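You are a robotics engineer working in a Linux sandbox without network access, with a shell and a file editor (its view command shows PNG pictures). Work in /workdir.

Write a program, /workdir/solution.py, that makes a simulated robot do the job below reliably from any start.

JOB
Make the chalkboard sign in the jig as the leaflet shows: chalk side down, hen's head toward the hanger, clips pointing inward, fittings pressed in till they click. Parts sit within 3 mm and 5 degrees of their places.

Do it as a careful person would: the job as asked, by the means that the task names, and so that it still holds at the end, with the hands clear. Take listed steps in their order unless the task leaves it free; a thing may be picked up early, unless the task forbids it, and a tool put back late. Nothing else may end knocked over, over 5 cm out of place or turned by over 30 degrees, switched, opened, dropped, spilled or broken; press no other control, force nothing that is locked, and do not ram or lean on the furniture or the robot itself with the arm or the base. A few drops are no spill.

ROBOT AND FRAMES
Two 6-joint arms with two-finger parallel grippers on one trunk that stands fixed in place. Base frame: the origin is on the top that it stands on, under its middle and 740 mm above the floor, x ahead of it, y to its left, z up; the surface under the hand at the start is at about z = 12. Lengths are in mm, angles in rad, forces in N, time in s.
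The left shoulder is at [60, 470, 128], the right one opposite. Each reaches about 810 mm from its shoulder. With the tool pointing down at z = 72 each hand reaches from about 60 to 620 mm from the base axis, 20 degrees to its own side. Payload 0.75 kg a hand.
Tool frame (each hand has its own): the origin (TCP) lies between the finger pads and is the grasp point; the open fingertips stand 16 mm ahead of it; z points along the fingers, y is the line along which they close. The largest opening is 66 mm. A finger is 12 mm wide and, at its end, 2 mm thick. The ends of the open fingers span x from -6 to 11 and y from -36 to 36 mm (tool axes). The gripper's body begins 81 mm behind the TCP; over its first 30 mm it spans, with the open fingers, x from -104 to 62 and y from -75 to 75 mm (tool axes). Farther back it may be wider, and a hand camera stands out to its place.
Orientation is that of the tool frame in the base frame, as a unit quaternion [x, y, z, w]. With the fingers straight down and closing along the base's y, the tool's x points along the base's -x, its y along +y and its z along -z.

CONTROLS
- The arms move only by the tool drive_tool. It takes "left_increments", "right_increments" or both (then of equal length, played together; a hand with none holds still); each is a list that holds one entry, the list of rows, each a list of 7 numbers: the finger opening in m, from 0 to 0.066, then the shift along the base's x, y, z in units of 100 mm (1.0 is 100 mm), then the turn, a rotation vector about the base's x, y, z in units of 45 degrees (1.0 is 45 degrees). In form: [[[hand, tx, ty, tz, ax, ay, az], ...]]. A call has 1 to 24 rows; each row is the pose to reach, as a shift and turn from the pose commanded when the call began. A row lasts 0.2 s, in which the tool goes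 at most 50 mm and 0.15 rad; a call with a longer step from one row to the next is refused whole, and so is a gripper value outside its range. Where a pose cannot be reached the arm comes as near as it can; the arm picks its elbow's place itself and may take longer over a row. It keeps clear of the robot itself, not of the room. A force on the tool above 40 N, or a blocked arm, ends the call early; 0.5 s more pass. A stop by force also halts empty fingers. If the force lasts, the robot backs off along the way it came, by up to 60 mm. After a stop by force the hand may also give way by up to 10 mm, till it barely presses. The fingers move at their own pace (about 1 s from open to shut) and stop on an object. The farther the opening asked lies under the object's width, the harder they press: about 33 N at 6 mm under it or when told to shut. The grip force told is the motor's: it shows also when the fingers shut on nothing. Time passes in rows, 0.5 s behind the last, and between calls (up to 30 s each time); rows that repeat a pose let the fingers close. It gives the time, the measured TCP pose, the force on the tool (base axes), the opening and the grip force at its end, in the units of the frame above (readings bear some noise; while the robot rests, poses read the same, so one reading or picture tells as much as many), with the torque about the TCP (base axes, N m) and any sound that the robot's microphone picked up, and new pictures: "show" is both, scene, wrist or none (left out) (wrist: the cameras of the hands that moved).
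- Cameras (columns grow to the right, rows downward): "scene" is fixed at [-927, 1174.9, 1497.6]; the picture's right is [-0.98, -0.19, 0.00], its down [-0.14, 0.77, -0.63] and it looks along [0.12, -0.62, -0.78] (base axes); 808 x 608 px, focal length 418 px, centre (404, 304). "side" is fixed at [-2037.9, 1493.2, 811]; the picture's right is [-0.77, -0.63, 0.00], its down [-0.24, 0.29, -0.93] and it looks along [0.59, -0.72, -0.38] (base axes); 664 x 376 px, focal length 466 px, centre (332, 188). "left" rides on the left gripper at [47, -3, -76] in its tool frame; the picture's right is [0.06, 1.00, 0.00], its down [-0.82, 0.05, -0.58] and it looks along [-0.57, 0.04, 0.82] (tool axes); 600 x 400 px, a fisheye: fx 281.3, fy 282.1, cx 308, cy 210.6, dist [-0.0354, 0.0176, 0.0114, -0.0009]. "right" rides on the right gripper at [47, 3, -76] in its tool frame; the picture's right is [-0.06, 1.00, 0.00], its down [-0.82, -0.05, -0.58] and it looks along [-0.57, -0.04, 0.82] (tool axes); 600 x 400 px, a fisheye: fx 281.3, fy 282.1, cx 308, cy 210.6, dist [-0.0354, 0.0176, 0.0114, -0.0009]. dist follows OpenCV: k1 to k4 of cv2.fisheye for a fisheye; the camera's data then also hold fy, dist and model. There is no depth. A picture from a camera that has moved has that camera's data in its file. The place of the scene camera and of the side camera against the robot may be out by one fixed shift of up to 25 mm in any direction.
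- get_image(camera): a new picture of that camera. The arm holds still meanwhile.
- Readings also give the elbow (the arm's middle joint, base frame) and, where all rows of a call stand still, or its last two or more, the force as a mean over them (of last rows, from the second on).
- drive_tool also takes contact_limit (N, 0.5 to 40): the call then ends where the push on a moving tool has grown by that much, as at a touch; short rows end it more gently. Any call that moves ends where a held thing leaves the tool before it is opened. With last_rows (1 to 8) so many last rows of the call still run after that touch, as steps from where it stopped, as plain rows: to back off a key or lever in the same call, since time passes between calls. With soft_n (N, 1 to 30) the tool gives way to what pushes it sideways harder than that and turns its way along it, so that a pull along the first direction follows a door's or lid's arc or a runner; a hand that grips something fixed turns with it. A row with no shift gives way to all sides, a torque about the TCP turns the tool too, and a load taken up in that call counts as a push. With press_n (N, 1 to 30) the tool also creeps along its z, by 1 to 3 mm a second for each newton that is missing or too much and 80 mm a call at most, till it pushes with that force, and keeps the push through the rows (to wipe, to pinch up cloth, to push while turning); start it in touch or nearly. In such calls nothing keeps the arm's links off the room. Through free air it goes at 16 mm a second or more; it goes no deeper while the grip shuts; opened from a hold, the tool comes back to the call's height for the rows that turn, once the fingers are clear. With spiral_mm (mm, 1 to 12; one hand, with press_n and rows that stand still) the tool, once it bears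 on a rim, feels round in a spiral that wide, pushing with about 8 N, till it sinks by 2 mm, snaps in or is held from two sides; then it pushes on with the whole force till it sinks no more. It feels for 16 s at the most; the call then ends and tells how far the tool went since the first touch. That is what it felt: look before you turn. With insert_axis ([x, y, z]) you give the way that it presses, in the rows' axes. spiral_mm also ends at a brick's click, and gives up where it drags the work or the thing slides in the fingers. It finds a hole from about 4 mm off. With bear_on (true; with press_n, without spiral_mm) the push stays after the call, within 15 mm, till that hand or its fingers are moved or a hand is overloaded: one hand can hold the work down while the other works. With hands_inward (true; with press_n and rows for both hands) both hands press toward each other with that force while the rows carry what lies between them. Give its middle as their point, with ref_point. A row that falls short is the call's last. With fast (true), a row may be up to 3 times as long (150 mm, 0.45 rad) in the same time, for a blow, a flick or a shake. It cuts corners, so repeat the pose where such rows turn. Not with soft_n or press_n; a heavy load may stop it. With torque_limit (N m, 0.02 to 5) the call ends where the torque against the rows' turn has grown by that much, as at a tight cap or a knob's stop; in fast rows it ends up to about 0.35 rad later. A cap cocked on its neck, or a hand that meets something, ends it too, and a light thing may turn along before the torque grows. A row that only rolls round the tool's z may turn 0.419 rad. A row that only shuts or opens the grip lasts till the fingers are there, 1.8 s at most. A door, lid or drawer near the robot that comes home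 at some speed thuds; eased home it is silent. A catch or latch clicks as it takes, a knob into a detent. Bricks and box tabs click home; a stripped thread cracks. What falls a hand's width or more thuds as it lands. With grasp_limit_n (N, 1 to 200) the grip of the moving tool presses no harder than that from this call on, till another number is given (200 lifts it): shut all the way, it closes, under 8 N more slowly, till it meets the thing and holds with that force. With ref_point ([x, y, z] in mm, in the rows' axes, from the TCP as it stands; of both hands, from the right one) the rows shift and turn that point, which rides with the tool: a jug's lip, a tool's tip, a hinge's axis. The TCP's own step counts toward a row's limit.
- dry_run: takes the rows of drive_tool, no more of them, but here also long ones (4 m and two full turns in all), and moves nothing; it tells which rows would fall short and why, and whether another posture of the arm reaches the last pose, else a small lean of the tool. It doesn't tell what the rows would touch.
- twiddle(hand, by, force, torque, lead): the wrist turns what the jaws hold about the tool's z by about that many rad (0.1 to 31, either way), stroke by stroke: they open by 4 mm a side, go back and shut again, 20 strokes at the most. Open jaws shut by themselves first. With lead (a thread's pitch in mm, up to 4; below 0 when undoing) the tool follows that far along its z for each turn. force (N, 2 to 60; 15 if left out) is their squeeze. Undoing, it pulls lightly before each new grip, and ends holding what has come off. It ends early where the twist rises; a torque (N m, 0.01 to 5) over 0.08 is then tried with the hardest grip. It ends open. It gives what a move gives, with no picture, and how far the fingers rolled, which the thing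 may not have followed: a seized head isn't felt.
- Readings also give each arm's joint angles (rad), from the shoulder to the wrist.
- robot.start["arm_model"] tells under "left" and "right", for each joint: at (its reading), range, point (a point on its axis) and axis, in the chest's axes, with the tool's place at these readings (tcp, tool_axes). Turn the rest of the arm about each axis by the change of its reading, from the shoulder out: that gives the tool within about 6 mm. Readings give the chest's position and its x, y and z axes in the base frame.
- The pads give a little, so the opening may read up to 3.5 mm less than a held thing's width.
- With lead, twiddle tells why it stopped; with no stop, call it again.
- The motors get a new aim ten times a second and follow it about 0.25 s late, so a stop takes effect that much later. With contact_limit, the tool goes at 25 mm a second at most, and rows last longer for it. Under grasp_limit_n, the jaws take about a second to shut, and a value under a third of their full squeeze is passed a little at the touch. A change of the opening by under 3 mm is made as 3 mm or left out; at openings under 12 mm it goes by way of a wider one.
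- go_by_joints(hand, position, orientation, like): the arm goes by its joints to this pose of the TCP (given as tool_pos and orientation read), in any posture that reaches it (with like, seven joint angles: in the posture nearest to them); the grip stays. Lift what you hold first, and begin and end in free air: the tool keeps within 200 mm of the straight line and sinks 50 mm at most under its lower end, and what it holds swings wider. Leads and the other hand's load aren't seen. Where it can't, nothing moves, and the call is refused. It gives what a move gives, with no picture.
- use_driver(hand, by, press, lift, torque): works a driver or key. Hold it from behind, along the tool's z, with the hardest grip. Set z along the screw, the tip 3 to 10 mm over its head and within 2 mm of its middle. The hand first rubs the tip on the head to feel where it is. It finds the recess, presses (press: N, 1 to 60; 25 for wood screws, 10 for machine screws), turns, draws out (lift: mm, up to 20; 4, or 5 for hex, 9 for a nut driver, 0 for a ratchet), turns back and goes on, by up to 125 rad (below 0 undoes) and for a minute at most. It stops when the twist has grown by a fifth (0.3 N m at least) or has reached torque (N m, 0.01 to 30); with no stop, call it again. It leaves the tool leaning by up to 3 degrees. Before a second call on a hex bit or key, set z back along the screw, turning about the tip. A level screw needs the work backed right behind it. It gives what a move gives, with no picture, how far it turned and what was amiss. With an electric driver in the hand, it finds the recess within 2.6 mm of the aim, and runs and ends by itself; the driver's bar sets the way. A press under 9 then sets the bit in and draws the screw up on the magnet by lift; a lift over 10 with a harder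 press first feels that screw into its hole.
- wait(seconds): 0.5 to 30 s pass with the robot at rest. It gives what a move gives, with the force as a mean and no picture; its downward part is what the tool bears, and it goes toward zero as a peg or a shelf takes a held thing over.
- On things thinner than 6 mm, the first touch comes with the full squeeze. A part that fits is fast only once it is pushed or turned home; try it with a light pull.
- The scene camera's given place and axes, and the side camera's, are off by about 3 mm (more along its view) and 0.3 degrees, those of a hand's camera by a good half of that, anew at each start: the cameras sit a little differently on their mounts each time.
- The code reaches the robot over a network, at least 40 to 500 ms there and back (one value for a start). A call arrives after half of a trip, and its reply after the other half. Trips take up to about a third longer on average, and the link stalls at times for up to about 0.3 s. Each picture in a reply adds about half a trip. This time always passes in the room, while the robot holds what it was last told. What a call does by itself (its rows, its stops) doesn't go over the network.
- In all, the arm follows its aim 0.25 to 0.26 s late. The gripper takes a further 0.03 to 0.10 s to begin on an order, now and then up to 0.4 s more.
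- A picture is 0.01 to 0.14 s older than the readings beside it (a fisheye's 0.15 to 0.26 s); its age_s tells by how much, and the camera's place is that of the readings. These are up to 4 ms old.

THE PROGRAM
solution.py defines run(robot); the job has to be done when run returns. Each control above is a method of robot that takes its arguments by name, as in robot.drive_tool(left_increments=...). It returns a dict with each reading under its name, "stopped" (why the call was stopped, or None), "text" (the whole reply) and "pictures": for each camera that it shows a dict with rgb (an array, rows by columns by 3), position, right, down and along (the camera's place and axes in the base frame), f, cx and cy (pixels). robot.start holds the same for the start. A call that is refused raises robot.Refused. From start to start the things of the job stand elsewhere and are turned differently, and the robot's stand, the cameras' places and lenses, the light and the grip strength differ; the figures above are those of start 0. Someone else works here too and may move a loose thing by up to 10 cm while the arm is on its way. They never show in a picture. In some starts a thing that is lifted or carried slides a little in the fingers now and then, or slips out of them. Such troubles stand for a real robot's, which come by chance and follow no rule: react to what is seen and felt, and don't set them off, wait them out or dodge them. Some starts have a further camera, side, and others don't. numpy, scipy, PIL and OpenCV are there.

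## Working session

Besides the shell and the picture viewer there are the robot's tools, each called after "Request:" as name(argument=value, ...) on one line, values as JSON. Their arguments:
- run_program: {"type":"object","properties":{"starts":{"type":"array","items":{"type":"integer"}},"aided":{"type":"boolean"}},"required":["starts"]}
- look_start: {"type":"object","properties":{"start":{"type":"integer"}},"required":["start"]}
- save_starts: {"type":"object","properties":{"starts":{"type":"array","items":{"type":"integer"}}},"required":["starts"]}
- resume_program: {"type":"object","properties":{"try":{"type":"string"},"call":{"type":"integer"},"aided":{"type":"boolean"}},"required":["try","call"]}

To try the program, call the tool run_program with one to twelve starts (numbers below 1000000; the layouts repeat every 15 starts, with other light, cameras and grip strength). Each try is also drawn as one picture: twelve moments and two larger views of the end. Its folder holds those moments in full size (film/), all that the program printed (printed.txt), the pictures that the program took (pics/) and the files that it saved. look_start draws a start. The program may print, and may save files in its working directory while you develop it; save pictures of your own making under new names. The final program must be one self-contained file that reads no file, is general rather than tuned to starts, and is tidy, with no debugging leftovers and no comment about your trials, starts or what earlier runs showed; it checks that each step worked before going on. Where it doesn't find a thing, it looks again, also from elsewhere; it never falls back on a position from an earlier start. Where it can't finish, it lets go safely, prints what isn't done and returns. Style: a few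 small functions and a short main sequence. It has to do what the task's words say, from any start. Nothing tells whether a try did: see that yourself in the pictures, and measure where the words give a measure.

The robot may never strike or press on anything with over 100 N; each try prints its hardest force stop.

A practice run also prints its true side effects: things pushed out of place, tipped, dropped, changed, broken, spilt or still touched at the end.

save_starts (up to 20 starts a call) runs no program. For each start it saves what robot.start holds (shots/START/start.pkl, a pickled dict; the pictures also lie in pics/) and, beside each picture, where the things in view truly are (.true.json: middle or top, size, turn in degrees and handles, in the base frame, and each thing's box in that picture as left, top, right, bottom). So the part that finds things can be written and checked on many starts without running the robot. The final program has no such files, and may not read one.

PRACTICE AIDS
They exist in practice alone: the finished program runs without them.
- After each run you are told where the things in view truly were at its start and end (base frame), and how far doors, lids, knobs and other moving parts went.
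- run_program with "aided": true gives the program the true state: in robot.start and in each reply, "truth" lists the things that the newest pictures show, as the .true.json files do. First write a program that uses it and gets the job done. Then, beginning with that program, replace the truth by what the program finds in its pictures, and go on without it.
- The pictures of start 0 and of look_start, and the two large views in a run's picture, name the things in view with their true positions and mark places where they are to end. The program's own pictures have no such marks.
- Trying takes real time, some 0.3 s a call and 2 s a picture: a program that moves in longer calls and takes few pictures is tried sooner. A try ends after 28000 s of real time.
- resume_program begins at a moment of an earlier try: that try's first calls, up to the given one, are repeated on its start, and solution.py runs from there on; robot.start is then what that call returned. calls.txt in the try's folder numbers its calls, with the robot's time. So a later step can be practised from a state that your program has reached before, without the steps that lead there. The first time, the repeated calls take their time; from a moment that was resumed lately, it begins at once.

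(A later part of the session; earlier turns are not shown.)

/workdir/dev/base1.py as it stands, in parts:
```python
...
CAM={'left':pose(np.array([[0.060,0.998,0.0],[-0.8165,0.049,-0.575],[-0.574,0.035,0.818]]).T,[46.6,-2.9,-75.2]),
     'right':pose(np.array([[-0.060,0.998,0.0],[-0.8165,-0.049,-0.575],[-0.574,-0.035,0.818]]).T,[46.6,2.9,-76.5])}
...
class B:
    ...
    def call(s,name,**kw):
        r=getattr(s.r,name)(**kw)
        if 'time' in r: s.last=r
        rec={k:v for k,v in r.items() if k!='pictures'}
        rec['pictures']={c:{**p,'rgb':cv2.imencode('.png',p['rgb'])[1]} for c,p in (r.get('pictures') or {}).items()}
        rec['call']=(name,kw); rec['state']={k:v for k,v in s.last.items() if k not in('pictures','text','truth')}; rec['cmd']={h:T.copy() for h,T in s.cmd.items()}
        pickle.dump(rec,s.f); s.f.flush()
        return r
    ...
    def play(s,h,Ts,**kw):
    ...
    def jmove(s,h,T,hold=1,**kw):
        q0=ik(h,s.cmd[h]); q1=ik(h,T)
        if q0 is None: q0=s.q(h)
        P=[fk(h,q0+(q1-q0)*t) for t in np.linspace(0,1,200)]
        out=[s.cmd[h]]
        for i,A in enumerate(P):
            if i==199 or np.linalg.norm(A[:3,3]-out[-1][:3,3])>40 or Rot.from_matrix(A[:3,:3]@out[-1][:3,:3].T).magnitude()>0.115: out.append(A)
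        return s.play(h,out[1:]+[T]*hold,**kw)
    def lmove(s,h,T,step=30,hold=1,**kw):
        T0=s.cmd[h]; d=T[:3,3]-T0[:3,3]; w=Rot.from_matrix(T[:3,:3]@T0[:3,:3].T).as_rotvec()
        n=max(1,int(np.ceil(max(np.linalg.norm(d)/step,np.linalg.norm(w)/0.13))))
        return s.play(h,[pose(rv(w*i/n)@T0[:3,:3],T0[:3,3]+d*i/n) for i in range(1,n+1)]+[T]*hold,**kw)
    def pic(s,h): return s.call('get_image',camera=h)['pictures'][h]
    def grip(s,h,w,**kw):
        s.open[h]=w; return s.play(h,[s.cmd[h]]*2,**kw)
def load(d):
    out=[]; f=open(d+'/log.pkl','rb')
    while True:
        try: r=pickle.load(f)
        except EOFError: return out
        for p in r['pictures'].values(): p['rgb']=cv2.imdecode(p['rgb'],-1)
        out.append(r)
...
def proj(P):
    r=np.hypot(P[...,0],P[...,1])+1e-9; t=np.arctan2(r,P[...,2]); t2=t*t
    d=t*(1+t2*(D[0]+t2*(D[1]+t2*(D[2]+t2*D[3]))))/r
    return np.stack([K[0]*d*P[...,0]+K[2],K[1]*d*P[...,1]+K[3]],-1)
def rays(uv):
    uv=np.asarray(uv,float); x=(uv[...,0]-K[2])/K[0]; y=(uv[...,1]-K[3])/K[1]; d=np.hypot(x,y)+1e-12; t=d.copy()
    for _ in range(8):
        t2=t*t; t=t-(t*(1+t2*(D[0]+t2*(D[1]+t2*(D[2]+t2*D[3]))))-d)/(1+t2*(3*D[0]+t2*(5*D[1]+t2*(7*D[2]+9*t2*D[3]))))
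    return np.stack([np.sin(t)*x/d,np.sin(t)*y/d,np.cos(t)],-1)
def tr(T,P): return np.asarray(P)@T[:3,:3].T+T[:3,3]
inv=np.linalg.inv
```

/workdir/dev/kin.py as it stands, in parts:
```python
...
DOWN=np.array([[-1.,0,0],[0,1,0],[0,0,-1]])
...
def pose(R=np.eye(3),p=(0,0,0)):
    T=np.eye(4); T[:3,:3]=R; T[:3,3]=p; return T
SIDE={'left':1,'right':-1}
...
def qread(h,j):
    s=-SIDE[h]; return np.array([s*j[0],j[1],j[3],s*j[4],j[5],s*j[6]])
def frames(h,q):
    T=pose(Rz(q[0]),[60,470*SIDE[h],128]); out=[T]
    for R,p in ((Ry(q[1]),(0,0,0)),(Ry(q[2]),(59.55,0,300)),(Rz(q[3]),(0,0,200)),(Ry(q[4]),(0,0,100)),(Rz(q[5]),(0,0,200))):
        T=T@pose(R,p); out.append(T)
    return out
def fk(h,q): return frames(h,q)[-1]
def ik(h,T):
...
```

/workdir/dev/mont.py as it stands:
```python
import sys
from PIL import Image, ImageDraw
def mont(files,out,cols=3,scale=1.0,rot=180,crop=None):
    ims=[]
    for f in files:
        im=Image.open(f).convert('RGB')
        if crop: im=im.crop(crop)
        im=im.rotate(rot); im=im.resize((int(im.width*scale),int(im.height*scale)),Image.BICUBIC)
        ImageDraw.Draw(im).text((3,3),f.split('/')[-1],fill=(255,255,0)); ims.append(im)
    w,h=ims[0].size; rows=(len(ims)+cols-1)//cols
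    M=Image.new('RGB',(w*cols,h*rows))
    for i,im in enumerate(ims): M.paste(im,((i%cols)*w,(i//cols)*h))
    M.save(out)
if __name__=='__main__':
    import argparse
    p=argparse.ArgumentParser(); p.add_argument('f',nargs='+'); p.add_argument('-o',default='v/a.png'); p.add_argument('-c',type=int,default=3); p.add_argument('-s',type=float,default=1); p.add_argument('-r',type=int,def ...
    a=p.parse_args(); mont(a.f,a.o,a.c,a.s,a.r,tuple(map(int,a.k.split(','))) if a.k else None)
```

```bash
cd /workdir; grep -h NOTE runs/004_start*/printed.txt | cut -c1-260; cat > dev/ortho.py <<'E'
from base1 import *
def campose(p): return pose(Rot.from_matrix(np.c_[p['right'],p['down'],p['along']]).as_matrix(),p['position'])
def ortho(rgb,C,x0,x1,y0,y1,z,s=2):
    X,Y=np.meshgrid(np.arange(x1,x0,-1/s),np.arange(y1,y0,-1/s),indexing='ij')
    uv=proj(tr(inv(C),np.stack([X,Y,np.full_like(X,z)],-1))).astype(np.float32)
    return cv2.remap(rgb,uv[...,0],uv[...,1],cv2.INTER_CUBIC)
def save(f,im): cv2.imwrite(f,np.ascontiguousarray(im[...,::-1]) if im.ndim==3 else im)
if __name__=='__main__':
    L=[r for r in load('runs/004_start0') if r['pictures']]
    ims=[]
    for r in L[0:52:9]:
        (h,p),=r['pictures'].items()
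        im=ortho(p['rgb'],campose(p),200,500,-50,310,20,1.7)
        for k in range(-3,4):
            cv2.line(im,(int(306+k*85),0),(int(306+k*85),510),(0,0,255),1); cv2.line(im,(0,int(255+k*85)),(612,int(255+k*85)),(0,0,255),1)
        ims.append(im)
    save('v/a.png',np.vstack([np.hstack(ims[:3]),np.hstack(ims[3:6])]))
E
python3 dev/ortho.py
```

```text
NOTE ['right hand out of reach, approached as far as the arm can: row 3 (row 3: joint 5 at its end (1 is at the shoulder); short by 10.0 mm and 0.0 rad)']
NOTE ['left hand out of reach, approached as far as the arm can: row 2 (row 2: the arm is stretched; short by 18.0 mm and 0.0 rad)']
```

View /workdir/v/a.png

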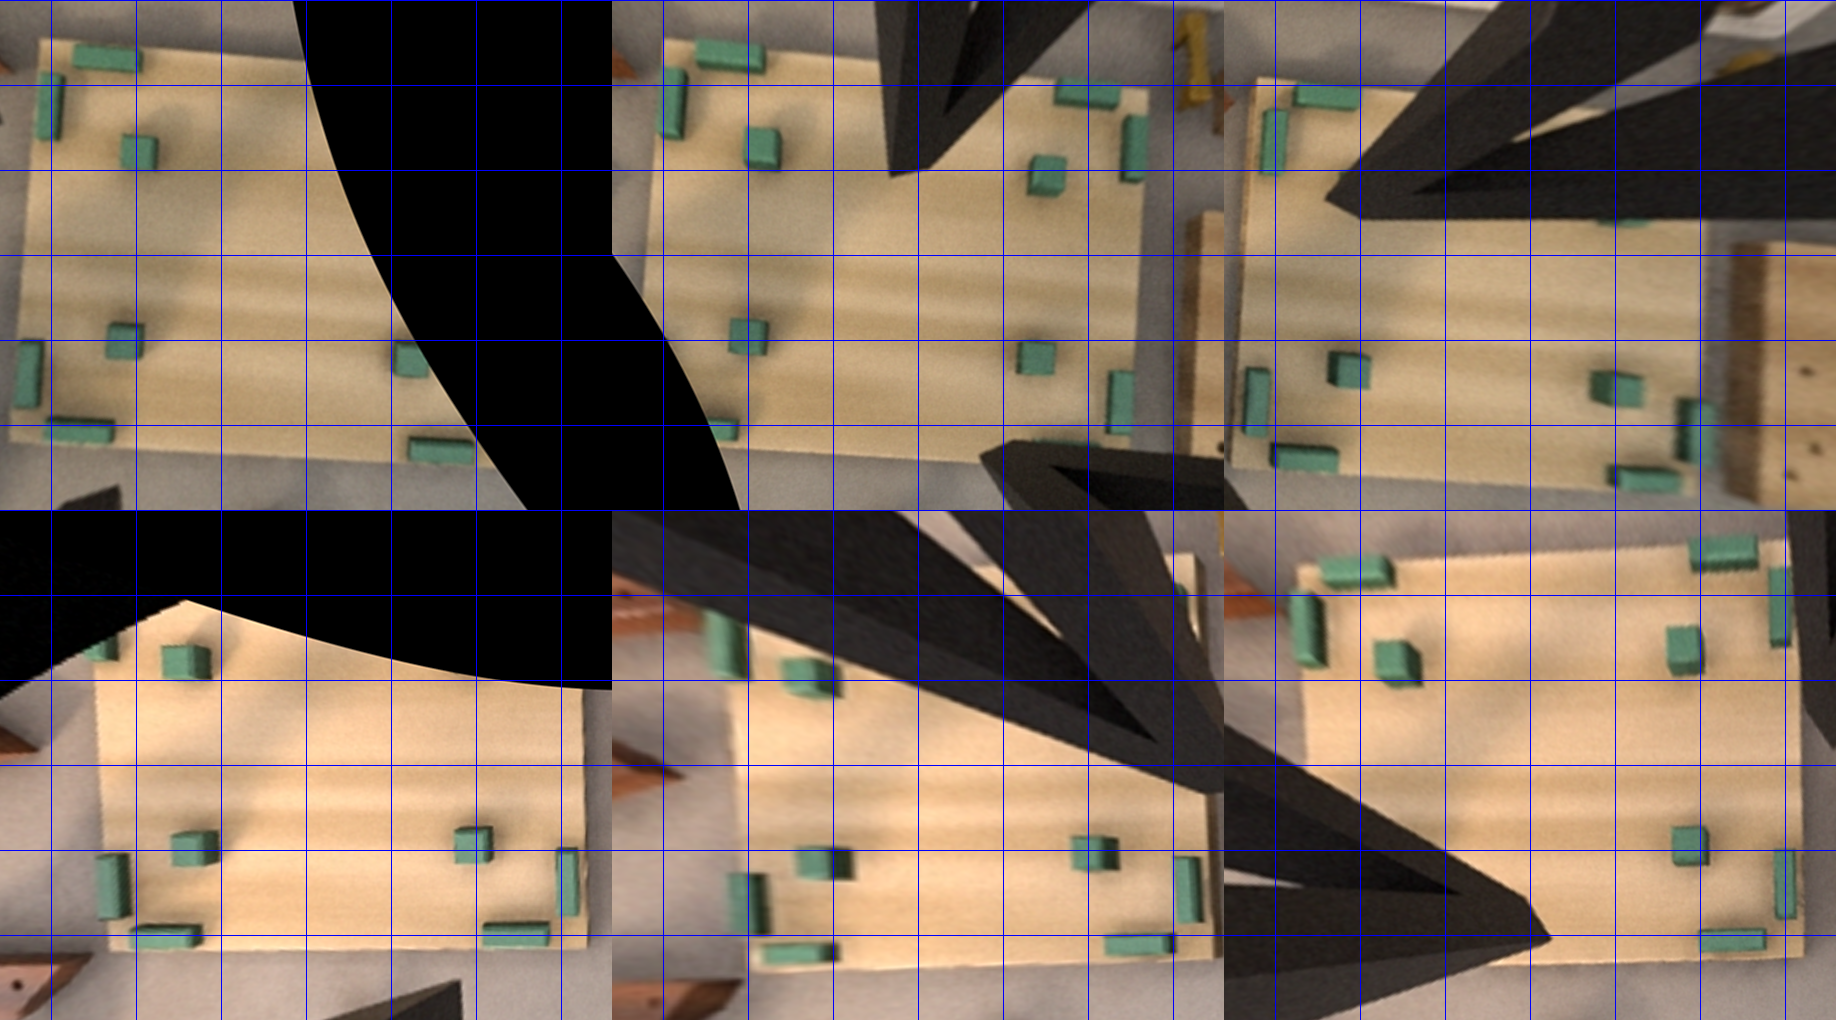

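```bash
cd /workdir; cat > dev/shape.py <<'E'
from ortho import *
from scipy.spatial import ConvexHull
def box(c,s): return np.array(c,float)+np.array([[x,y,z] for x in(-.5,.5) for y in(-.5,.5) for z in(-.5,.5)])*s
def prism(xy,z0,z1): return np.array([[x,y,z] for x,y in xy for z in(z0,z1)],float)
def disc(x,y,r,z,n=12): a=np.arange(n)*2*np.pi/n; return np.c_[x+r*np.cos(a),y+r*np.sin(a),np.full(n,z)]
class Shape:
    def __init__(s,solids,step=2.0):
        s.solids=solids; planes=[]; rows=[]
        for k,V in enumerate(solids):
            H=ConvexHull(V); planes.append(np.unique(H.equations.round(6),axis=0))
            for i,nb in enumerate(H.neighbors):
                for m,j in enumerate(nb):
                    n1,n2=H.equations[i,:3],H.equations[j,:3]
                    if j>i and n1@n2<0.9999:
                        a,b=V[np.delete(H.simplices[i],m)]; L=np.linalg.norm(b-a); n=max(1,int(round(L/step)))
                        ia,ib=np.delete(H.simplices[i],m)
                        rows+=[[*(a+(b-a)*(t+.5)/n),*((b-a)/L),*n1,*n2,k,L/n,ia,ib,(t+.5)/n] for t in range(n)]
        rows=np.array(rows); s.P,s.t,s.n1,s.n2,s.k,s.len=rows[:,:3],rows[:,3:6],rows[:,6:9],rows[:,9:12],rows[:,12].astype(int),rows[:,13]
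        off=np.cumsum([0]+[len(V) for V in solids]); s.ia=off[s.k]+rows[:,14].astype(int); s.ib=off[s.k]+rows[:,15].astype(int); s.f=rows[:,16]
        s.planes=planes
    def hit(s,o,d):
        best=np.full(len(d),np.inf)
        for E in s.planes:
            den=d@E[:,:3].T; t=-(E[:,:3]@o+E[:,3])/np.where(abs(den)<1e-9,1e-9,den)
            t0=np.where(den<0,t,0).max(1); t1=np.where(den>=0,t,np.inf).min(1)
            best=np.where((t0<t1)&(t0<best),t0,best)
        return best
    def outline(s,c):
        v=c-s.P; i=np.flatnonzero(((s.n1*v).sum(1)>0)!=((s.n2*v).sum(1)>0))
        out=np.cross(s.t[i],v[i]); out/=np.linalg.norm(out,axis=1,keepdims=True)+1e-9
        out*=np.sign((out*(s.n1[i]+s.n2[i])).sum(1))[:,None]
        ok=np.isinf(s.hit(c,s.P[i]+0.3*out-c))
        return i[ok],out[ok]
def sample(im,uv):
    uv=uv.astype(np.float32); return cv2.remap(im,uv[...,0],uv[...,1],cv2.INTER_LINEAR,borderMode=cv2.BORDER_CONSTANT)
def twist(x): return pose(rv(x[3:6]),x[:3])
E
cat > dev/jigfit.py <<'E'
from shape import *
from scipy.optimize import least_squares
import sys
G0=np.array([111.5,108,40,12,10, 78,141.5, 56,86,20,12, 2.0,3.0])
def cbox(c,sx,sy,h,ch,cv):
    return np.array([[c[0]+a*(sx/2-i),c[1]+b*(sy/2-i),z] for a in(-1,1) for b in(-1,1) for i,z in((0,12),(0,12+h-cv),(ch,12+h))])
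def jig(g):
    return [s for a in(1,-1) for b in(1,-1) for s in(cbox((a*g[0],b*g[1]),g[3],g[2],g[4],g[11],g[12]),cbox((a*g[5],b*g[6]),g[2],g[3],g[4],g[11],g[12]),cbox((a*g[7],b*g[8]),g[9],g[9],g[10],g[11],g[12]))]
def green(rgb):
    f=cv2.GaussianBlur(rgb.astype(np.float32),(0,0),0.7); return f,(f[...,1]-f[...,0])/(f[...,1]+f[...,0]+10)
def fitpic(p,J,S):
    C=campose(p); f,g=green(p['rgb'])
    n,lab,st,cen=cv2.connectedComponentsWithStats((g>0.09).astype(np.uint8))
    cen=cen[1:][st[1:,4]>25]
    M=np.array([V.mean(0) for V in S.solids])+J
    d=rays(cen)@C[:3,:3].T; X=C[:3,3]+d*((18-C[2,3])/d[:,2])[:,None]
    best=None
    for a in np.radians([-4,0,4]):
      Xa=(X-J)@Rz(a).T+J
      for i in range(len(X)):
        for j in range(12):
            t=M[j]-Xa[i]
            if np.linalg.norm(t)>70: continue
            D=np.linalg.norm(Xa[:,None]+t-M,axis=2); sc=np.exp(-D.min(1)**2/200).sum()-np.linalg.norm(t)/100
            if best is None or sc>best[0]: best=(sc,D)
    if best is None: return
    D=best[1]; ok=D.min(1)<18; j=D.argmin(1)[ok]
    if ok.sum()<5: return
    x=least_squares(lambda x:np.r_[(proj(tr(inv(C@twist(x)),M[j]))-cen[ok]).ravel(),x[:3]/15,x[3:]/0.1],np.zeros(6),loss='soft_l1').x
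    C=C@twist(x)
    for L in(5,3,2):
        i,out=S.outline(C[:3,3]-J); P=S.P[i]+J
        uv=proj(tr(inv(C),P)); n=proj(tr(inv(C),P+S.t[i]*.2))-uv; n=n[:,::-1]*[1,-1]; n/=np.linalg.norm(n,axis=1,keepdims=True)
        n*=np.sign((n*(proj(tr(inv(C),P+out*.2))-uv)).sum(1))[:,None]
        s=np.arange(-L-1,L+1.01,.5); pr=sample(f,uv[:,None]+n[:,None]*s[:,None])
        e=pr[...,1]-pr[...,0]*1.15; gr=e[:,:-2]-e[:,2:]
        k=gr[:,1:-1].argmax(1)+1; r=np.arange(len(k)); a,b,c=gr[r,k-1],gr[r,k],gr[r,k+1]
        off=s[k+1]+.25*(a-c)/np.minimum(a-2*b+c,-1e-6)
        ok=(b>=a)&(b>=c)&(b>6)&(pr[:,-1,0]>70)&(pr[:,0,1]>pr[:,0,0]*1.15)&(pr[:,-1,0]>pr[:,-1,1]*.97)
        i,P,n,m=i[ok],P[ok],n[ok],(uv+n*off[:,None])[ok]
        sol=least_squares(lambda x:((proj(tr(inv(C@twist(x)),P))-m)*n).sum(1),np.zeros(6),loss='soft_l1',f_scale=.3)
        C=C@twist(sol.x)
    return dict(C=C,i=i,n=n,m=m,rms=np.median(abs(sol.fun)))
if __name__=='__main__':
    S=Shape(jig(G0),3.0); obs=[]
    for s,J in((0,[350,130,0]),(1,[350,30,0]),(8,[300,180,0])):
        for r in load(f'runs/004_start{s}'):
            for h,p in r['pictures'].items():
                o=fitpic(p,np.array(J,float),S)
                if o and len(o['i'])>100: obs.append({**o,'s':s,'h':h,'J':np.array(J,float),'C0':campose(p),'state':r['state'],'rgb':p['rgb']})
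    print(len(obs),np.percentile([o['rms'] for o in obs],[10,50,90,100]))
    g=G0.copy()
    def pts(g): V=np.vstack(jig(g)); return V[S.ia]+(V[S.ib]-V[S.ia])*S.f[:,None]
    def res(o,P,x=np.zeros(6)): return ((proj(tr(inv(o['C']@twist(x)),P[o['i']]+o['J']))-o['m'])*o['n']).sum(1)
    bias=0
    for it in range(8):
        P=pts(g); Pg=[pts(g+e*1e-3) for e in np.eye(len(g))]; A=np.zeros((len(g)+1,)*2); bb=np.zeros(len(g)+1); keep=[]
        for o in obs:
            r=res(o,P); Jg=np.array([(res(o,Q)-r)/1e-3 for Q in Pg]+[np.ones(len(r))]).T; Jx=np.array([(res(o,P,e*1e-5)-r)/1e-5 for e in np.eye(6)]).T; r=r+bias
            w=1/(1+(r/.4)**2); Hx=inv(Jx.T@(Jx*w[:,None])); Bx=Jx.T@(Jg*w[:,None]); gx=Jx.T@(w*r)
            A+=Jg.T@(Jg*w[:,None])-Bx.T@Hx@Bx; bb+=Jg.T@(w*r)-Bx.T@Hx@gx; keep.append((Hx,Bx,gx)); o['rms']=np.median(abs(r)); o['cov']=Hx
        A[6,6]+=1e9; dg=-np.linalg.solve(A+np.eye(len(A))*1e-2,bb); g+=dg[:-1]; bias+=dg[-1]
        for o,(Hx,Bx,gx) in zip(obs,keep): o['C']=o['C']@twist(-Hx@(gx+Bx@dg))
    print(g.round(2),bias,np.percentile([o['rms'] for o in obs],[10,50,90,100]))
    for o in obs: o['P']=pts(g)[o['i']]; o['m']=o['m']-bias*o['n']
    pickle.dump(obs,open('v/obs.pkl','wb'))
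    for o in obs[:52:3]:
        E=inv(o['C0']@inv(CAM[o['h']]))@o['C']@inv(CAM[o['h']]); R=(o['C0']@inv(CAM[o['h']]))[:3,:3]
        print(o['h'],qread(o['h'],o['state'][o['h']+'_joint angles']).round(2),(R@E[:3,3]).round(1),np.degrees(R@Rot.from_matrix(E[:3,:3]).as_rotvec()).round(1))
E
python3 dev/jigfit.py
```

```text
152 [0.23874937 0.2988177  0.40877013 0.75939362]
[111.62 109.57  39.85  13.05  10.66  79.72 141.5   56.31  86.18  20.1
  14.36   2.09   2.64] -0.3315263527274725 [0.12185334 0.14303029 0.16648544 0.62463875]
left [-0.78  0.2   1.19  0.02  1.78 -2.66] [-4.3 -7.2  5. ] [-2.4 -0.6  4.1]
left [-1.13  0.11  1.32  0.01  1.73 -1.02] [-7.6 -4.6  5.3] [-2.7 -0.1  4.3]
left [-0.5   0.23  1.11  0.12  2.04 -0.18] [-1.5 -2.1  2.8] [-1.5 -2.3  3.7]
left [-1.05  0.36  1.2   0.14  1.82  0.21] [-5.8 -5.   3.3] [-3.  -1.5  3.9]
left [-0.93 -0.3   2.02 -0.02  1.42  0.84] [-4.6 -4.9  4.9] [-3.  -0.6  4.6]
left [-0.78 -0.1   1.65 -0.02  1.61  1.09] [-3.3 -3.7  4.5] [-3.  -1.   4.5]
left [-0.43 -0.17  1.87 -0.01  1.46  1.64] [-1.  -3.4  4.4] [-2.4 -1.8  4.6]
left [-0.87  0.14  1.46  0.64  1.52  2.05] [-5.6 -7.2  2. ] [-4.6 -1.5  2.1]
left [-0.85  0.19  1.34  0.    1.64  2.7 ] [-4.4 -7.1  5.5] [-2.7 -0.6  4.3]
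right [ 1.03  0.52  0.78 -0.    1.88 -2.17] [-3.5  2.3 -0.7] [ 2.2  1.8 -1.1]
right [ 0.82  0.46  0.85  0.35  1.87 -1.2 ] [-2.5  2.5  1.7] [ 2.5  1.6 -1.3]
right [ 0.97 -0.02  1.4   0.05  1.76 -0.77] [-3.9  4.2 -0.5] [ 2.5  1.8 -1.3]
right [ 1.04 -0.36  1.98  0.02  1.53 -0.46] [-5.6  5.7  0.4] [ 2.2  1.9 -1.9]
right [ 0.6   0.14  1.41  0.48  1.68 -0.33] [-1.2  4.6  1.8] [ 2.6  1.1 -1.9]
right [1.05 0.68 0.8  0.37 1.69 0.1 ] [-1.9  2.6  2.4] [ 2.1  2.  -1.7]
right [ 1.28 -0.45  2.02 -0.32  1.26  0.84] [-5.9  3.3 -3.1] [ 2.2  2.2 -1.5]
right [ 1.02  0.44  0.88 -0.01  1.81  1.45] [-3.4  2.2 -1. ] [ 2.1  1.6 -1.2]
left [-0.15  0.1   1.48 -0.47  1.82 -1.1 ] [ 1.9  2.  -1.3] [-1.3 -0.6 -5.4]
```

```bash
cd /workdir; cat > dev/calfit.py <<'E'
from shape import *
from scipy.optimize import least_squares
np.set_printoptions(linewidth=200,suppress=True)
obs=pickle.load(open('v/obs.pkl','rb'))
OFF=((0,0,0),(0,0,0),(59.55,0,300),(0,0,200),(0,0,100),(0,0,200)); AX=(2,1,1,2,1,2)
def grav(h,q):
    F=frames(h,q); ms=[(1,tr(F[1],[20,0,200]),.9),(2,tr(F[2],[0,0,130]),.35),(3,tr(F[3],[0,0,60]),.45),(4,tr(F[4],[0,0,80]),.7)]
    return np.array([sum(np.cross(p-F[j][:3,3],[0,0,-9.81e-3*m])@F[j][:3,AX[j]] for k,p,m in ms if k>=j) if j<5 else 0 for j in range(6)])
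def model(o,x):
    h=o['h']; q=o['q']+x.get('off',0)*.02+x.get('flex',0)*o['g']*.005+x.get('back',0)*o['dir']*.003
    if 'gain' in x: q=q+x['gain']*.01*(o['q']-[-SIDE[h]*.8,0,1.4,0,1.6,0])
    if 'sin' in x: q=q+x['sin'][:6]*.005*np.sin(o['q'])+x['sin'][6:]*.005*np.cos(o['q'])
    if 'tilt' in x or 'len' in x:
        T=pose(p=[60,470*SIDE[h],128])
        for j in range(6): T=T@pose(rv(x.get('tilt',np.zeros(18))[3*j:3*j+3]*.005),OFF[j]+x.get('len',np.zeros(18))[3*j:3*j+3])@pose((Ry if AX[j]==1 else Rz)(q[j]))
    else: T=fk(h,q)
    if 'bt' in x: T=pose(p=x['bt']*20)@T
    if 'br' in x: S=pose(p=[60,470*SIDE[h],128]); T=S@pose(rv(x['br']*.03))@inv(S)@T
    if 'cam' in x: return T@twist(x['cam']*[5,5,5,.01,.01,.01])@CAM[h]
    return T@CAM[h]
N=dict(off=6,flex=6,back=6,gain=6,bt=3,br=3,cam=6,tilt=18,len=18,sin=12)
def fit(O,keys,show=False):
    def un(v): i=np.cumsum([0]+[N[k] for k in keys]); return {k:v[a:b] for k,a,b in zip(keys,i,i[1:])}
    def err(v):
        x=un(v); E=[inv(o['C'])@model(o,x) for o in O]; return np.array([np.r_[e[:3,3],Rot.from_matrix(e[:3,:3]).as_rotvec()] for e in E])
    W=[np.linalg.cholesky(inv(o['cov']*.5**2+np.diag([.3**2]*3+[.001**2]*3))).T for o in O]
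    s=least_squares(lambda v:np.r_[np.concatenate([w@e for w,e in zip(W,err(v))]),v*.7],np.zeros(sum(N[k] for k in keys)),loss='soft_l1',f_scale=2,max_nfev=15)
    e=err(s.x); print(O[0]['s'],O[0]['h'],keys,'cost %.0f'%s.cost,'pos',np.median(np.linalg.norm(e[:,:3],axis=1)).round(2),'rot',np.degrees(np.median(np.linalg.norm(e[:,3:],axis=1))).round(2))
    if show: print('    ',{k:v.round(1).tolist() for k,v in un(s.x).items()})
for s in(0,1,8):
    prev={}; dirs={}
    for r in load(f'runs/004_start{s}'):
        for h in SIDE:
            q=qread(h,r['state'][h+'_joint angles'])
            if h in prev: dirs[h]=np.where(abs(q-prev[h])>.01,np.sign(q-prev[h]),dirs.get(h,0))
            prev[h]=q
            for o in obs:
                if o['s']==s and o['h']==h and o['state']['time']==r['state']['time']: o['dir']=dirs.get(h,np.zeros(6)); o['q']=q; o['g']=grav(h,q)
if __name__=='__main__':
  for s in(0,1,8):
    for h in SIDE:
        O=[o for o in obs if o['s']==s and o['h']==h and o['rms']<.25]
        print('jointnoise',np.array([ik(h,o['C0']@inv(CAM[h]))-o['q'] for o in O]).std(0).round(4))
        fit(O,['off','bt','cam']); fit(O,['off','bt','br','cam']); fit(O,['off','bt','br','cam','flex'],1); fit(O,['off','bt','br','cam','flex','back'],1)
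E
time python3 dev/calfit.py
```

```text
jointnoise [0.001  0.0015 0.0028 0.0009 0.0015 0.0015]
0 left ['off', 'bt', 'cam'] cost 76 pos 0.73 rot 0.13
0 left ['off', 'bt', 'br', 'cam'] cost 59 pos 0.71 rot 0.11
0 left ['off', 'bt', 'br', 'cam', 'flex'] cost 57 pos 0.7 rot 0.12
     {'off': [0.1, -0.2, 0.4, -1.0, -2.1, -3.1], 'bt': [-0.4, 0.1, -0.1], 'br': [-0.1, 0.1, 0.1], 'cam': [0.2, 0.2, -1.0, -0.3, -0.3, -1.1], 'flex': [-0.0, 0.0, -0.4, 0.3, -0.0, 0.0]}
0 left ['off', 'bt', 'br', 'cam', 'flex', 'back'] cost 57 pos 0.72 rot 0.12
     {'off': [0.1, -0.2, 0.5, -0.9, -2.1, -3.1], 'bt': [-0.4, 0.1, -0.1], 'br': [-0.1, 0.1, 0.1], 'cam': [0.2, 0.2, -1.0, -0.3, -0.3, -1.2], 'flex': [-0.0, 0.0, -0.5, 0.2, -0.2, -0.0], 'back': [0.0, 0.0, -0.0, -0.1, -0.1, -0.0]}
jointnoise [0.0009 0.0013 0.0014 0.0007 0.0011 0.001 ]
0 right ['off', 'bt', 'cam'] cost 84 pos 1.17 rot 0.14
0 right ['off', 'bt', 'br', 'cam'] cost 66 pos 0.88 rot 0.13
0 right ['off', 'bt', 'br', 'cam', 'flex'] cost 65 pos 0.83 rot 0.12
     {'off': [-0.2, 0.1, 0.2, 2.1, -0.5, 0.6], 'bt': [-0.2, -0.0, -0.1], 'br': [0.1, 0.1, -0.3], 'cam': [-0.1, -0.0, 0.2, -0.0, -0.4, 0.3], 'flex': [0.0, -0.0, -0.6, -0.6, -0.1, 0.0]}
0 right ['off', 'bt', 'br', 'cam', 'flex', 'back'] cost 60 pos 0.77 rot 0.12
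     {'off': [-0.2, 0.1, 0.2, 2.1, -0.5, 0.6], 'bt': [-0.2, -0.0, -0.1], 'br': [0.1, 0.1, -0.3], 'cam': [-0.1, -0.0, 0.2, -0.0, -0.4, 0.3], 'flex': [0.0, -0.0, -0.5, -0.6, -0.5, -0.0], 'back': [-0.0, -0.1, -0.3, -0.0, -0.3, 0.0]}
jointnoise [0.001  0.0013 0.0016 0.0007 0.001  0.0008]
1 left ['off', 'bt', 'cam'] cost 88 pos 0.83 rot 0.15
1 left ['off', 'bt', 'br', 'cam'] cost 88 pos 0.86 rot 0.15
1 left ['off', 'bt', 'br', 'cam', 'flex'] cost 82 pos 0.84 rot 0.13
     {'off': [-0.0, -0.2, -0.0, 0.2, 1.6, 3.8], 'bt': [0.3, -0.1, -0.1], 'br': [0.0, 0.0, -0.1], 'cam': [-0.5, -0.2, -0.5, -0.0, -0.4, 1.2], 'flex': [0.0, 0.1, 0.1, -0.8, -1.4, 0.0]}
1 left ['off', 'bt', 'br', 'cam', 'flex', 'back'] cost 81 pos 0.84 rot 0.13
     {'off': [-0.0, -0.2, -0.1, 0.2, 1.6, 3.8], 'bt': [0.3, -0.1, -0.1], 'br': [0.0, 0.0, -0.1], 'cam': [-0.5, -0.2, -0.5, -0.0, -0.4, 1.2], 'flex': [-0.0, 0.1, 0.1, -0.9, -1.5, 0.0], 'back': [-0.0, -0.0, 0.0, -0.0, -0.1, -0.0]}
jointnoise [0.001  0.0012 0.0026 0.0009 0.0014 0.0009]
1 right ['off', 'bt', 'cam'] cost 72 pos 0.95 rot 0.16
1 right ['off', 'bt', 'br', 'cam'] cost 68 pos 0.95 rot 0.13
1 right ['off', 'bt', 'br', 'cam', 'flex'] cost 65 pos 1.01 rot 0.13
     {'off': [-0.1, 0.3, 1.0, 0.7, -1.8, 0.8], 'bt': [-0.3, -0.0, -0.1], 'br': [0.1, -0.1, -0.1], 'cam': [0.2, -0.3, 0.2, -0.1, -0.2, 0.4], 'flex': [-0.0, -0.0, -1.0, -0.0, 0.3, 0.0]}
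1 right ['off', 'bt', 'br', 'cam', 'flex', 'back'] cost 56 pos 0.81 rot 0.13
     {'off': [-0.1, 0.3, 0.7, 0.7, -1.9, 0.8], 'bt': [-0.3, -0.0, -0.0], 'br': [0.1, -0.1, -0.1], 'cam': [0.2, -0.3, 0.1, -0.1, -0.2, 0.4], 'flex': [-0.0, -0.0, -0.7, 0.0, -0.5, -0.0], 'back': [-0.1, 0.1, -0.1, 0.1, -0.1, -0.1]}
jointnoise [0.0011 0.001  0.0012 0.0008 0.0008 0.001 ]
8 left ['off', 'bt', 'cam'] cost 71 pos 0.84 rot 0.15
8 left ['off', 'bt', 'br', 'cam'] cost 62 pos 0.77 rot 0.14
8 left ['off', 'bt', 'br', 'cam', 'flex'] cost 60 pos 0.76 rot 0.14
     {'off': [-0.3, 0.1, -0.2, 3.2, -0.2, -0.4], 'bt': [-0.1, -0.2, -0.1], 'br': [0.1, -0.0, -0.5], 'cam': [0.0, 0.1, -0.6, -0.0, -0.1, -0.2], 'flex': [0.0, 0.0, -0.0, -0.3, -1.1, 0.0]}
8 left ['off', 'bt', 'br', 'cam', 'flex', 'back'] cost 57 pos 0.78 rot 0.14
     {'off': [-0.3, 0.1, -0.1, 3.2, -0.2, -0.4], 'bt': [-0.1, -0.2, -0.1], 'br': [0.1, -0.0, -0.5], 'cam': [0.0, 0.1, -0.6, -0.0, -0.1, -0.2], 'flex': [-0.0, 0.0, -0.1, -0.1, -1.1, 0.0], 'back': [-0.0, -0.0, -0.2, -0.0, -0.1, -0.2]}
jointnoise [0.0008 0.0009 0.0013 0.0006 0.0012 0.0011]
8 right ['off', 'bt', 'cam'] cost 101 pos 1.36 rot 0.16
8 right ['off', 'bt', 'br', 'cam'] cost 70 pos 1.11 rot 0.16
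8 right ['off', 'bt', 'br', 'cam', 'flex'] cost 68 pos 1.11 rot 0.14
     {'off': [-0.1, -0.2, -0.9, 1.5, -0.0, 1.2], 'bt': [-0.1, -0.1, -0.1], 'br': [-0.0, 0.3, -0.2], 'cam': [-0.3, -0.3, -0.1, -0.4, -0.1, 0.5], 'flex': [-0.0, -0.0, 0.5, -0.4, 0.5, 0.0]}
8 right ['off', 'bt', 'br', 'cam', 'flex', 'back'] cost 62 pos 0.99 rot 0.13
     {'off': [-0.1, -0.2, -1.1, 1.5, -0.1, 1.2], 'bt': [-0.1, -0.1, -0.1], 'br': [-0.0, 0.3, -0.2], 'cam': [-0.3, -0.3, -0.1, -0.4, -0.1, 0.5], 'flex': [0.0, -0.0, 0.7, -0.5, 0.1, -0.0], 'back': [-0.2, -0.1, -0.2, -0.0, -0.1, 0.1]}
real	0m21.846s
user	0m21.839s
sys	0m0.184s
```

```bash
cd /workdir; cat > solution.py <<'E'
import sys; sys.path.insert(0,'/workdir/dev')
from base1 import *
def run(robot):
    t0=time.time()
    b=B(robot)
    T=b.T('right'); T[2,3]=300; b.lmove('right',T); b.jmove('right',pose(DOWN,[300,-400,280]))
    h='left'; T=pose(DOWN,[380,130,70]); b.jmove(h,T,hold=3)
    for w in (66,50,40,30,20,14,8,0,66):
        b.grip(h,w); b.pic(h)
    q0=ik(h,T)
    seq=[0,0,1,2,3,4,5,6,6,5,4,3,2,1,0,-1,-2,-3,-4,-5,-6,-6,-6,-5,-4,-3,-2,-1,0,1,2,3,4,5,6]
    for k in seq:
        b.play(h,[fk(h,q0+k*np.array([.002,.003,-.003,.004,.004,.005]))]*2)
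    b.call('wait',seconds=5); b.call('wait',seconds=10)
    print('wall',time.time()-t0)
E
cat > dev/t1.py <<'E'
import calfit
from calfit import *
for s in(0,1,8):
    for h in SIDE:
        O=[o for o in obs if o['s']==s and o['h']==h and o['rms']<.25]
        for o in O: o['q']=ik(h,o['C0']@inv(CAM[h]))
        fit(O,['off','bt','br','cam']); fit(O,['off','bt','br','cam','flex','back'],1);  fit(O,['off','bt','cam','len','tilt'],0); fit(O,['off','bt','br','cam','gain'],0)
E
python3 dev/t1.py
```

```text
0 left ['off', 'bt', 'br', 'cam'] cost 96 pos 1.16 rot 0.13
0 left ['off', 'bt', 'br', 'cam', 'flex', 'back'] cost 46 pos 0.71 rot 0.11
     {'off': [0.1, -0.2, 0.1, -0.9, -2.1, -3.1], 'bt': [-0.4, 0.1, -0.0], 'br': [-0.1, 0.1, 0.1], 'cam': [0.2, 0.2, -0.9, -0.3, -0.3, -1.1], 'flex': [-0.0, 0.0, -0.0, 0.2, -0.1, -0.0], 'back': [0.0, 0.0, -0.1, -0.1, -0.1, -0.1]}
0 left ['off', 'bt', 'cam', 'len', 'tilt'] cost 36 pos 0.65 rot 0.11
0 left ['off', 'bt', 'br', 'cam', 'gain'] cost 40 pos 0.69 rot 0.11
0 right ['off', 'bt', 'br', 'cam'] cost 41 pos 0.87 rot 0.1
0 right ['off', 'bt', 'br', 'cam', 'flex', 'back'] cost 36 pos 0.75 rot 0.1
     {'off': [-0.2, 0.2, -0.1, 2.1, -0.4, 0.6], 'bt': [-0.2, -0.0, -0.1], 'br': [0.1, 0.1, -0.4], 'cam': [-0.1, -0.1, 0.3, 0.0, -0.3, 0.3], 'flex': [-0.0, -0.0, -0.3, -0.8, 0.0, -0.0], 'back': [-0.0, -0.1, -0.2, -0.1, -0.2, -0.1]}
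0 right ['off', 'bt', 'cam', 'len', 'tilt'] cost 24 pos 0.64 rot 0.1
0 right ['off', 'bt', 'br', 'cam', 'gain'] cost 30 pos 0.67 rot 0.08
1 left ['off', 'bt', 'br', 'cam'] cost 65 pos 0.93 rot 0.12
1 left ['off', 'bt', 'br', 'cam', 'flex', 'back'] cost 60 pos 0.85 rot 0.12
     {'off': [-0.0, -0.2, -0.3, 0.2, 1.6, 3.9], 'bt': [0.3, -0.1, -0.1], 'br': [0.0, 0.0, -0.0], 'cam': [-0.5, -0.2, -0.3, -0.1, -0.3, 1.3], 'flex': [0.0, 0.0, 0.3, -0.7, -0.9, -0.0], 'back': [0.0, -0.1, -0.1, -0.1, -0.1, -0.1]}
1 left ['off', 'bt', 'cam', 'len', 'tilt'] cost 47 pos 0.74 rot 0.11
1 left ['off', 'bt', 'br', 'cam', 'gain'] cost 52 pos 0.78 rot 0.12
1 right ['off', 'bt', 'br', 'cam'] cost 36 pos 0.74 rot 0.12
1 right ['off', 'bt', 'br', 'cam', 'flex', 'back'] cost 32 pos 0.65 rot 0.11
     {'off': [-0.1, 0.3, 0.3, 0.7, -1.8, 0.7], 'bt': [-0.3, 0.0, -0.1], 'br': [0.1, -0.1, -0.1], 'cam': [0.2, -0.3, 0.1, -0.0, -0.1, 0.4], 'flex': [-0.0, -0.0, -0.2, -0.2, -0.3, -0.0], 'back': [-0.1, -0.0, -0.2, 0.0, -0.1, 0.0]}
1 right ['off', 'bt', 'cam', 'len', 'tilt'] cost 27 pos 0.73 rot 0.11
1 right ['off', 'bt', 'br', 'cam', 'gain'] cost 32 pos 0.74 rot 0.13
8 left ['off', 'bt', 'br', 'cam'] cost 50 pos 0.7 rot 0.12
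8 left ['off', 'bt', 'br', 'cam', 'flex', 'back'] cost 42 pos 0.74 rot 0.12
     {'off': [-0.3, -0.1, -0.5, 3.2, -0.2, -0.4], 'bt': [-0.1, -0.2, -0.0], 'br': [0.1, -0.0, -0.5], 'cam': [0.1, 0.0, -0.4, -0.0, -0.1, -0.2], 'flex': [-0.0, 0.1, 0.3, 0.2, -0.9, -0.0], 'back': [0.0, -0.1, -0.2, -0.0, -0.2, 0.1]}
8 left ['off', 'bt', 'cam', 'len', 'tilt'] cost 35 pos 0.72 rot 0.13
8 left ['off', 'bt', 'br', 'cam', 'gain'] cost 33 pos 0.71 rot 0.13
8 right ['off', 'bt', 'br', 'cam'] cost 52 pos 0.95 rot 0.11
8 right ['off', 'bt', 'br', 'cam', 'flex', 'back'] cost 46 pos 0.82 rot 0.09
     {'off': [-0.1, -0.1, -0.7, 1.5, -0.1, 1.1], 'bt': [-0.1, -0.1, -0.1], 'br': [0.0, 0.3, -0.2], 'cam': [-0.2, -0.3, -0.1, -0.4, -0.1, 0.5], 'flex': [0.0, -0.0, 0.3, -0.6, -0.2, -0.0], 'back': [-0.2, -0.1, -0.2, 0.0, -0.1, -0.1]}
8 right ['off', 'bt', 'cam', 'len', 'tilt'] cost 32 pos 0.65 rot 0.11
8 right ['off', 'bt', 'br', 'cam', 'gain'] cost 38 pos 0.84 rot 0.09
```

Request:
run_program(starts=[0])

```text
start 0: the program ran to its end; ended at 87 s after 58 calls; force stops 0; side effects: none; picture: runs/005_start0/film.png
truly, at the start (base frame, mm): long rail middle [203.0, 437.0, 11.0], turned 91.0 degrees; short rail middle [560.0, 490.0, 11.0], turned -105.0 degrees; long rail middle [345.0, 469.0, 11.0], turned -78.0 degrees; hanger rail middle [465.0, 405.0, 11.0], turned -87.0 degrees; hen chalkboard middle [475.0, -185.0, 78.0], turned -90.0 degrees; bow tie joiner middle [168.0, 118.0, 11.0], turned 172.0 degrees; bow tie joiner middle [201.0, -307.0, 11.0], turned 153.0 degrees; bow tie joiner middle [102.0, -245.0, 11.0], turned 71.0 degrees; bow tie joiner middle [393.0, -370.0, 11.0], turned 75.0 degrees; retaining clip middle [170.0, -176.0, 7.0], turned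 88.0 degrees; retaining clip middle [427.0, -246.0, 7.0], turned -25.0 degrees; retaining clip middle [425.0, -169.0, 7.0], turned -53.0 degrees; retaining clip middle [600.0, -115.0, 7.0], turned 79.0 degrees; picture hanger middle [491.0, -48.0, 11.0], turned -172.0 degrees; leaflet middle [634.0, 130.0, 133.0], turned -90.0 degrees; orange pumpkin slat middle [305.0, -413.0, 78.0], turned 0.0 degrees
truly, at the end (base frame, mm): long rail middle [203.0, 437.0, 11.0], turned 91.0 degrees; short rail middle [560.0, 490.0, 11.0], turned -105.0 degrees; long rail middle [345.0, 469.0, 11.0], turned -78.0 degrees; hanger rail middle [465.0, 405.0, 11.0], turned -87.0 degrees; hen chalkboard middle [475.0, -185.0, 78.0], turned -90.0 degrees; bow tie joiner middle [168.0, 118.0, 11.0], turned 172.0 degrees; bow tie joiner middle [201.0, -307.0, 11.0], turned 153.0 degrees; bow tie joiner middle [102.0, -245.0, 11.0], turned 71.0 degrees; bow tie joiner middle [393.0, -370.0, 11.0], turned 75.0 degrees; retaining clip middle [170.0, -176.0, 7.0], turned 88.0 degrees; retaining clip middle [425.0, -169.0, 7.0], turned -53.0 degrees; picture hanger middle [491.0, -48.0, 11.0], turned -172.0 degrees; orange pumpkin slat middle [305.0, -413.0, 78.0], turned 0.0 degrees; cream pumpkin slat middle [305.0, -454.0, 78.0], turned 0.0 degrees; orange pumpkin slat middle [305.0, -495.0, 78.0], turned 0.0 degrees; cream pumpkin slat middle [305.0, -536.0, 78.0], turned 0.0 degrees
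NOTE ['right hand out of reach, approached as far as the arm can: row 3 (row 3: joint 5 at its end (1 is at the shoulder); short by 10.0 mm and 0.0 rad)']
wall 73.17497515678406
```

```bash
cd /workdir; cat > dev/t2.py <<'E'
from shape import *
np.set_printoptions(linewidth=200,suppress=True)
import sys
L=load(sys.argv[1]); h='left'; q0=ik(h,pose(DOWN,[380,130,70]))
for r in L[-37:]:
    T=pose(Rot.from_quat(r[h+'_orientation']).as_matrix(),r[h+'_tool_pos'])
    print((1000*(ik(h,r['cmd'][h])-q0)).round()[:2],(1000*(qread(h,r[h+'_joint angles'])-q0)).round(),(1000*(ik(h,T)-q0)).round(),T[:3,3],r[h+'_contact_force'])
print([(r['state']['left_gripper_width']) for r in L if r['pictures']])
E
python3 dev/t2.py runs/005_start0; python3 dev/mont.py $(ls runs/005_start0/pics/*left.png | tail -9 | head -8) -c 4 -s 0.8
```

```text
[0. 0.] [-3. -2.  6.  2. -5. -4.] [-3. -3.  7.  2. -5. -5.] [378.7 129.9  69.4] [-0.8, 1.4, -0.9]
[0. 0.] [-3. -2.  6.  2. -5. -4.] [-3. -2.  6.  3. -3. -6.] [378.7 130.   69.4] [0.2, 1.2, 0.3]
[2. 3.] [-3. -2.  6.  2. -5. -4.] [-4. -2.  6.  3. -4. -7.] [378.5 129.9  69.3] [0.6, -1.1, 0.6]
[4. 6.] [ 1. -2.  6.  2. -3.  8.] [ 1. -2.  6.  3. -1.  6.] [379.7 131.9  69.3] [0.2, -1.4, 0.5]
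[6. 9.] [ 1. -2.  6. 16.  2.  6.] [ 1. -3.  8. 16.  0.  4.] [381.1 134.1  69.4] [-3.8, 2.9, 0.5]
[ 8. 12.] [ 3. -2.  6. 16.  4. 15.] [ 2. -3.  7. 18.  5. 14.] [381.3 135.1  69.3] [-5.2, 5.7, -0.6]
[10. 15.] [ 8. -2.  6. 16.  5. 18.] [ 7. -1.  6. 18.  7. 17.] [382.7 136.8  69. ] [-3.6, 2.9, 1.5]
[12. 18.] [10.  5.  3. 23. 16. 29.] [10.  4.  3. 24. 16. 26.] [383.5 139.3  67.3] [-7.3, 7.4, -0.6]
[12. 18.] [10.  5.  1. 23. 16. 29.] [10.  4.  2. 24. 17. 26.] [383.7 139.2  67.6] [-6.5, 6.6, -1.2]
[10. 15.] [10.  5.  1. 23. 18. 29.] [10.  5. -0. 22. 19. 27.] [383.7 139.2  67.7] [-6.9, 7.8, -1.3]
[ 8. 12.] [10.  5. -1. 17. 11. 20.] [10.  5. -0. 18. 12. 20.] [383.9 137.5  67.8] [0.7, -1.1, 1.1]
[6. 9.] [ 6.  5.  1. 17. 11. 17.] [ 7.  6. -1. 18. 12. 17.] [383.  136.4  67.6] [-0.6, 0.5, -0.1]
[4. 6.] [ 6.  5.  1. 14.  4.  8.] [ 5.  5.  1. 15.  5.  6.] [382.4 134.6  67.3] [4.4, -3.9, 1.7]
[2. 3.] [ 4.  5.  6.  9. -3.  6.] [ 4.  5.  7.  9. -3.  7.] [381.2 133.7  65.8] [5.5, -4.7, 0.8]
[0. 0.] [ 3.  5.  6.  3. -5. -3.] [ 3.  4.  8.  1. -5. -2.] [379.9 132.3  66. ] [5.1, -5.2, 1.3]
[-2. -3.] [-1.  5.  8.  3. -5. -4.] [-1.  5.  7.  3. -3. -6.] [378.9 131.5  65.8] [4.8, -4.4, -0.4]
[-4. -6.] [ -1.   5.  12.  -7. -10. -10.] [ -1.   4.  12.  -6. -10.  -9.] [377.5 130.1  64.9] [8.1, -7.7, -1.3]
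[-6. -9.] [ -4.   2.  17.  -7. -15. -11.] [ -4.   1.  16.  -8. -13. -11.] [376.  129.3  64.9] [8.3, -8.8, -0.4]
[ -8. -12.] [ -8.  -0.  20.  -9. -22. -22.] [ -8.   1.  19.  -9. -20. -24.] [374.9 127.7  64.5] [7.3, -7.0, -1.3]
[-10. -15.] [-10.  -0.  20.  -9. -22. -25.] [-11.  -1.  21.  -9. -20. -27.] [373.6 127.1  64.8] [7.6, -8.4, -1.8]
[-12. -18.] [-11.  -3.  22. -17. -22. -30.] [-12.  -3.  20. -15. -21. -32.] [372.8 125.6  65.7] [8.9, -9.0, -1.6]
[-12. -18.] [-11.  -3.  22. -17. -22. -30.] [-12.  -4.  21. -16. -22. -32.] [372.5 125.5  65.9] [7.1, -8.3, -0.4]
[-12. -18.] [-11.  -3.  22. -17. -22. -30.] [-12.  -4.  22. -16. -22. -32.] [372.4 125.5  66. ] [7.5, -7.4, -1.2]
[-10. -15.] [-11.  -5.  26. -17. -26. -30.] [-12.  -6.  27. -16. -26. -32.] [372.  126.1  65.3] [7.7, -9.0, -0.7]
[ -8. -12.] [-11.  -5.  27. -17. -26. -22.] [-12.  -6.  27. -16. -25. -24.] [372.  126.2  65.4] [4.2, -5.8, -2.5]
[-6. -9.] [-10.  -5.  26. -12. -19. -20.] [ -9.  -8.  28. -12. -21. -23.] [372.5 128.4  65.6] [-0.8, 0.5, -3.0]
[-4. -6.] [ -8.  -5.  24.  -9. -12. -11.] [ -9.  -8.  27.  -8. -15. -14.] [372.8 129.8  66. ] [-3.7, 3.4, -4.6]
[-2. -3.] [ -3.  -5.  24.  -9. -12.  -6.] [ -3.  -8.  25.  -8. -13.  -8.] [375.  131.4  66.5] [-1.7, 2.0, -1.6]
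[0. 0.] [ -1.  -5.  20.  -2. -10.   3.] [ -1.  -7.  21.  -2. -10.   1.] [376.5 132.3  67.4] [-5.3, 5.0, -2.0]
[2. 3.] [-1. -5. 17.  7. -3.  3.] [-1. -7. 17.  7. -3.  3.] [377.9 133.7  68.4] [-6.4, 7.3, -1.6]
[4. 6.] [ 3. -5. 15.  7. -3.  3.] [ 2. -7. 16.  6. -4.  2.] [378.9 134.2  68.6] [-5.8, 4.3, -0.7]
[6. 9.] [ 4. -2. 10.  7.  2. 13.] [ 5. -3. 11.  7.  2. 10.] [380.1 135.   68.2] [-8.2, 6.7, -0.8]
[ 8. 12.] [ 6. -0.  8. 16.  5. 18.] [ 6. -1. 11. 15.  5. 19.] [381.1 136.7  67.5] [-7.2, 7.1, -1.5]
[10. 15.] [10.  5.  5. 16. 12. 22.] [ 8.  5.  3. 16. 13. 21.] [382.4 137.6  66.8] [-7.8, 7.1, -0.5]
[12. 18.] [10.  5.  3. 24. 12. 27.] [ 8.  5.  3. 25. 14. 24.] [383.6 138.8  67.1] [-7.1, 7.5, -1.0]
[12. 18.] [10.  7.  1. 24. 14. 27.] [ 9.  6. -0. 25. 15. 24.] [384.1 138.6  67.2] [-2.3, 2.3, 0.0]
[12. 18.] [10.  9.  1. 24. 12. 27.] [10.  7.  1. 25. 14. 25.] [384.4 139.   66.7] [-1.4, 1.2, 0.8]
[66.1, 50.1, 40.0, 30.0, 19.9, 14.0, 8.1, 0.0, 66.1]
```

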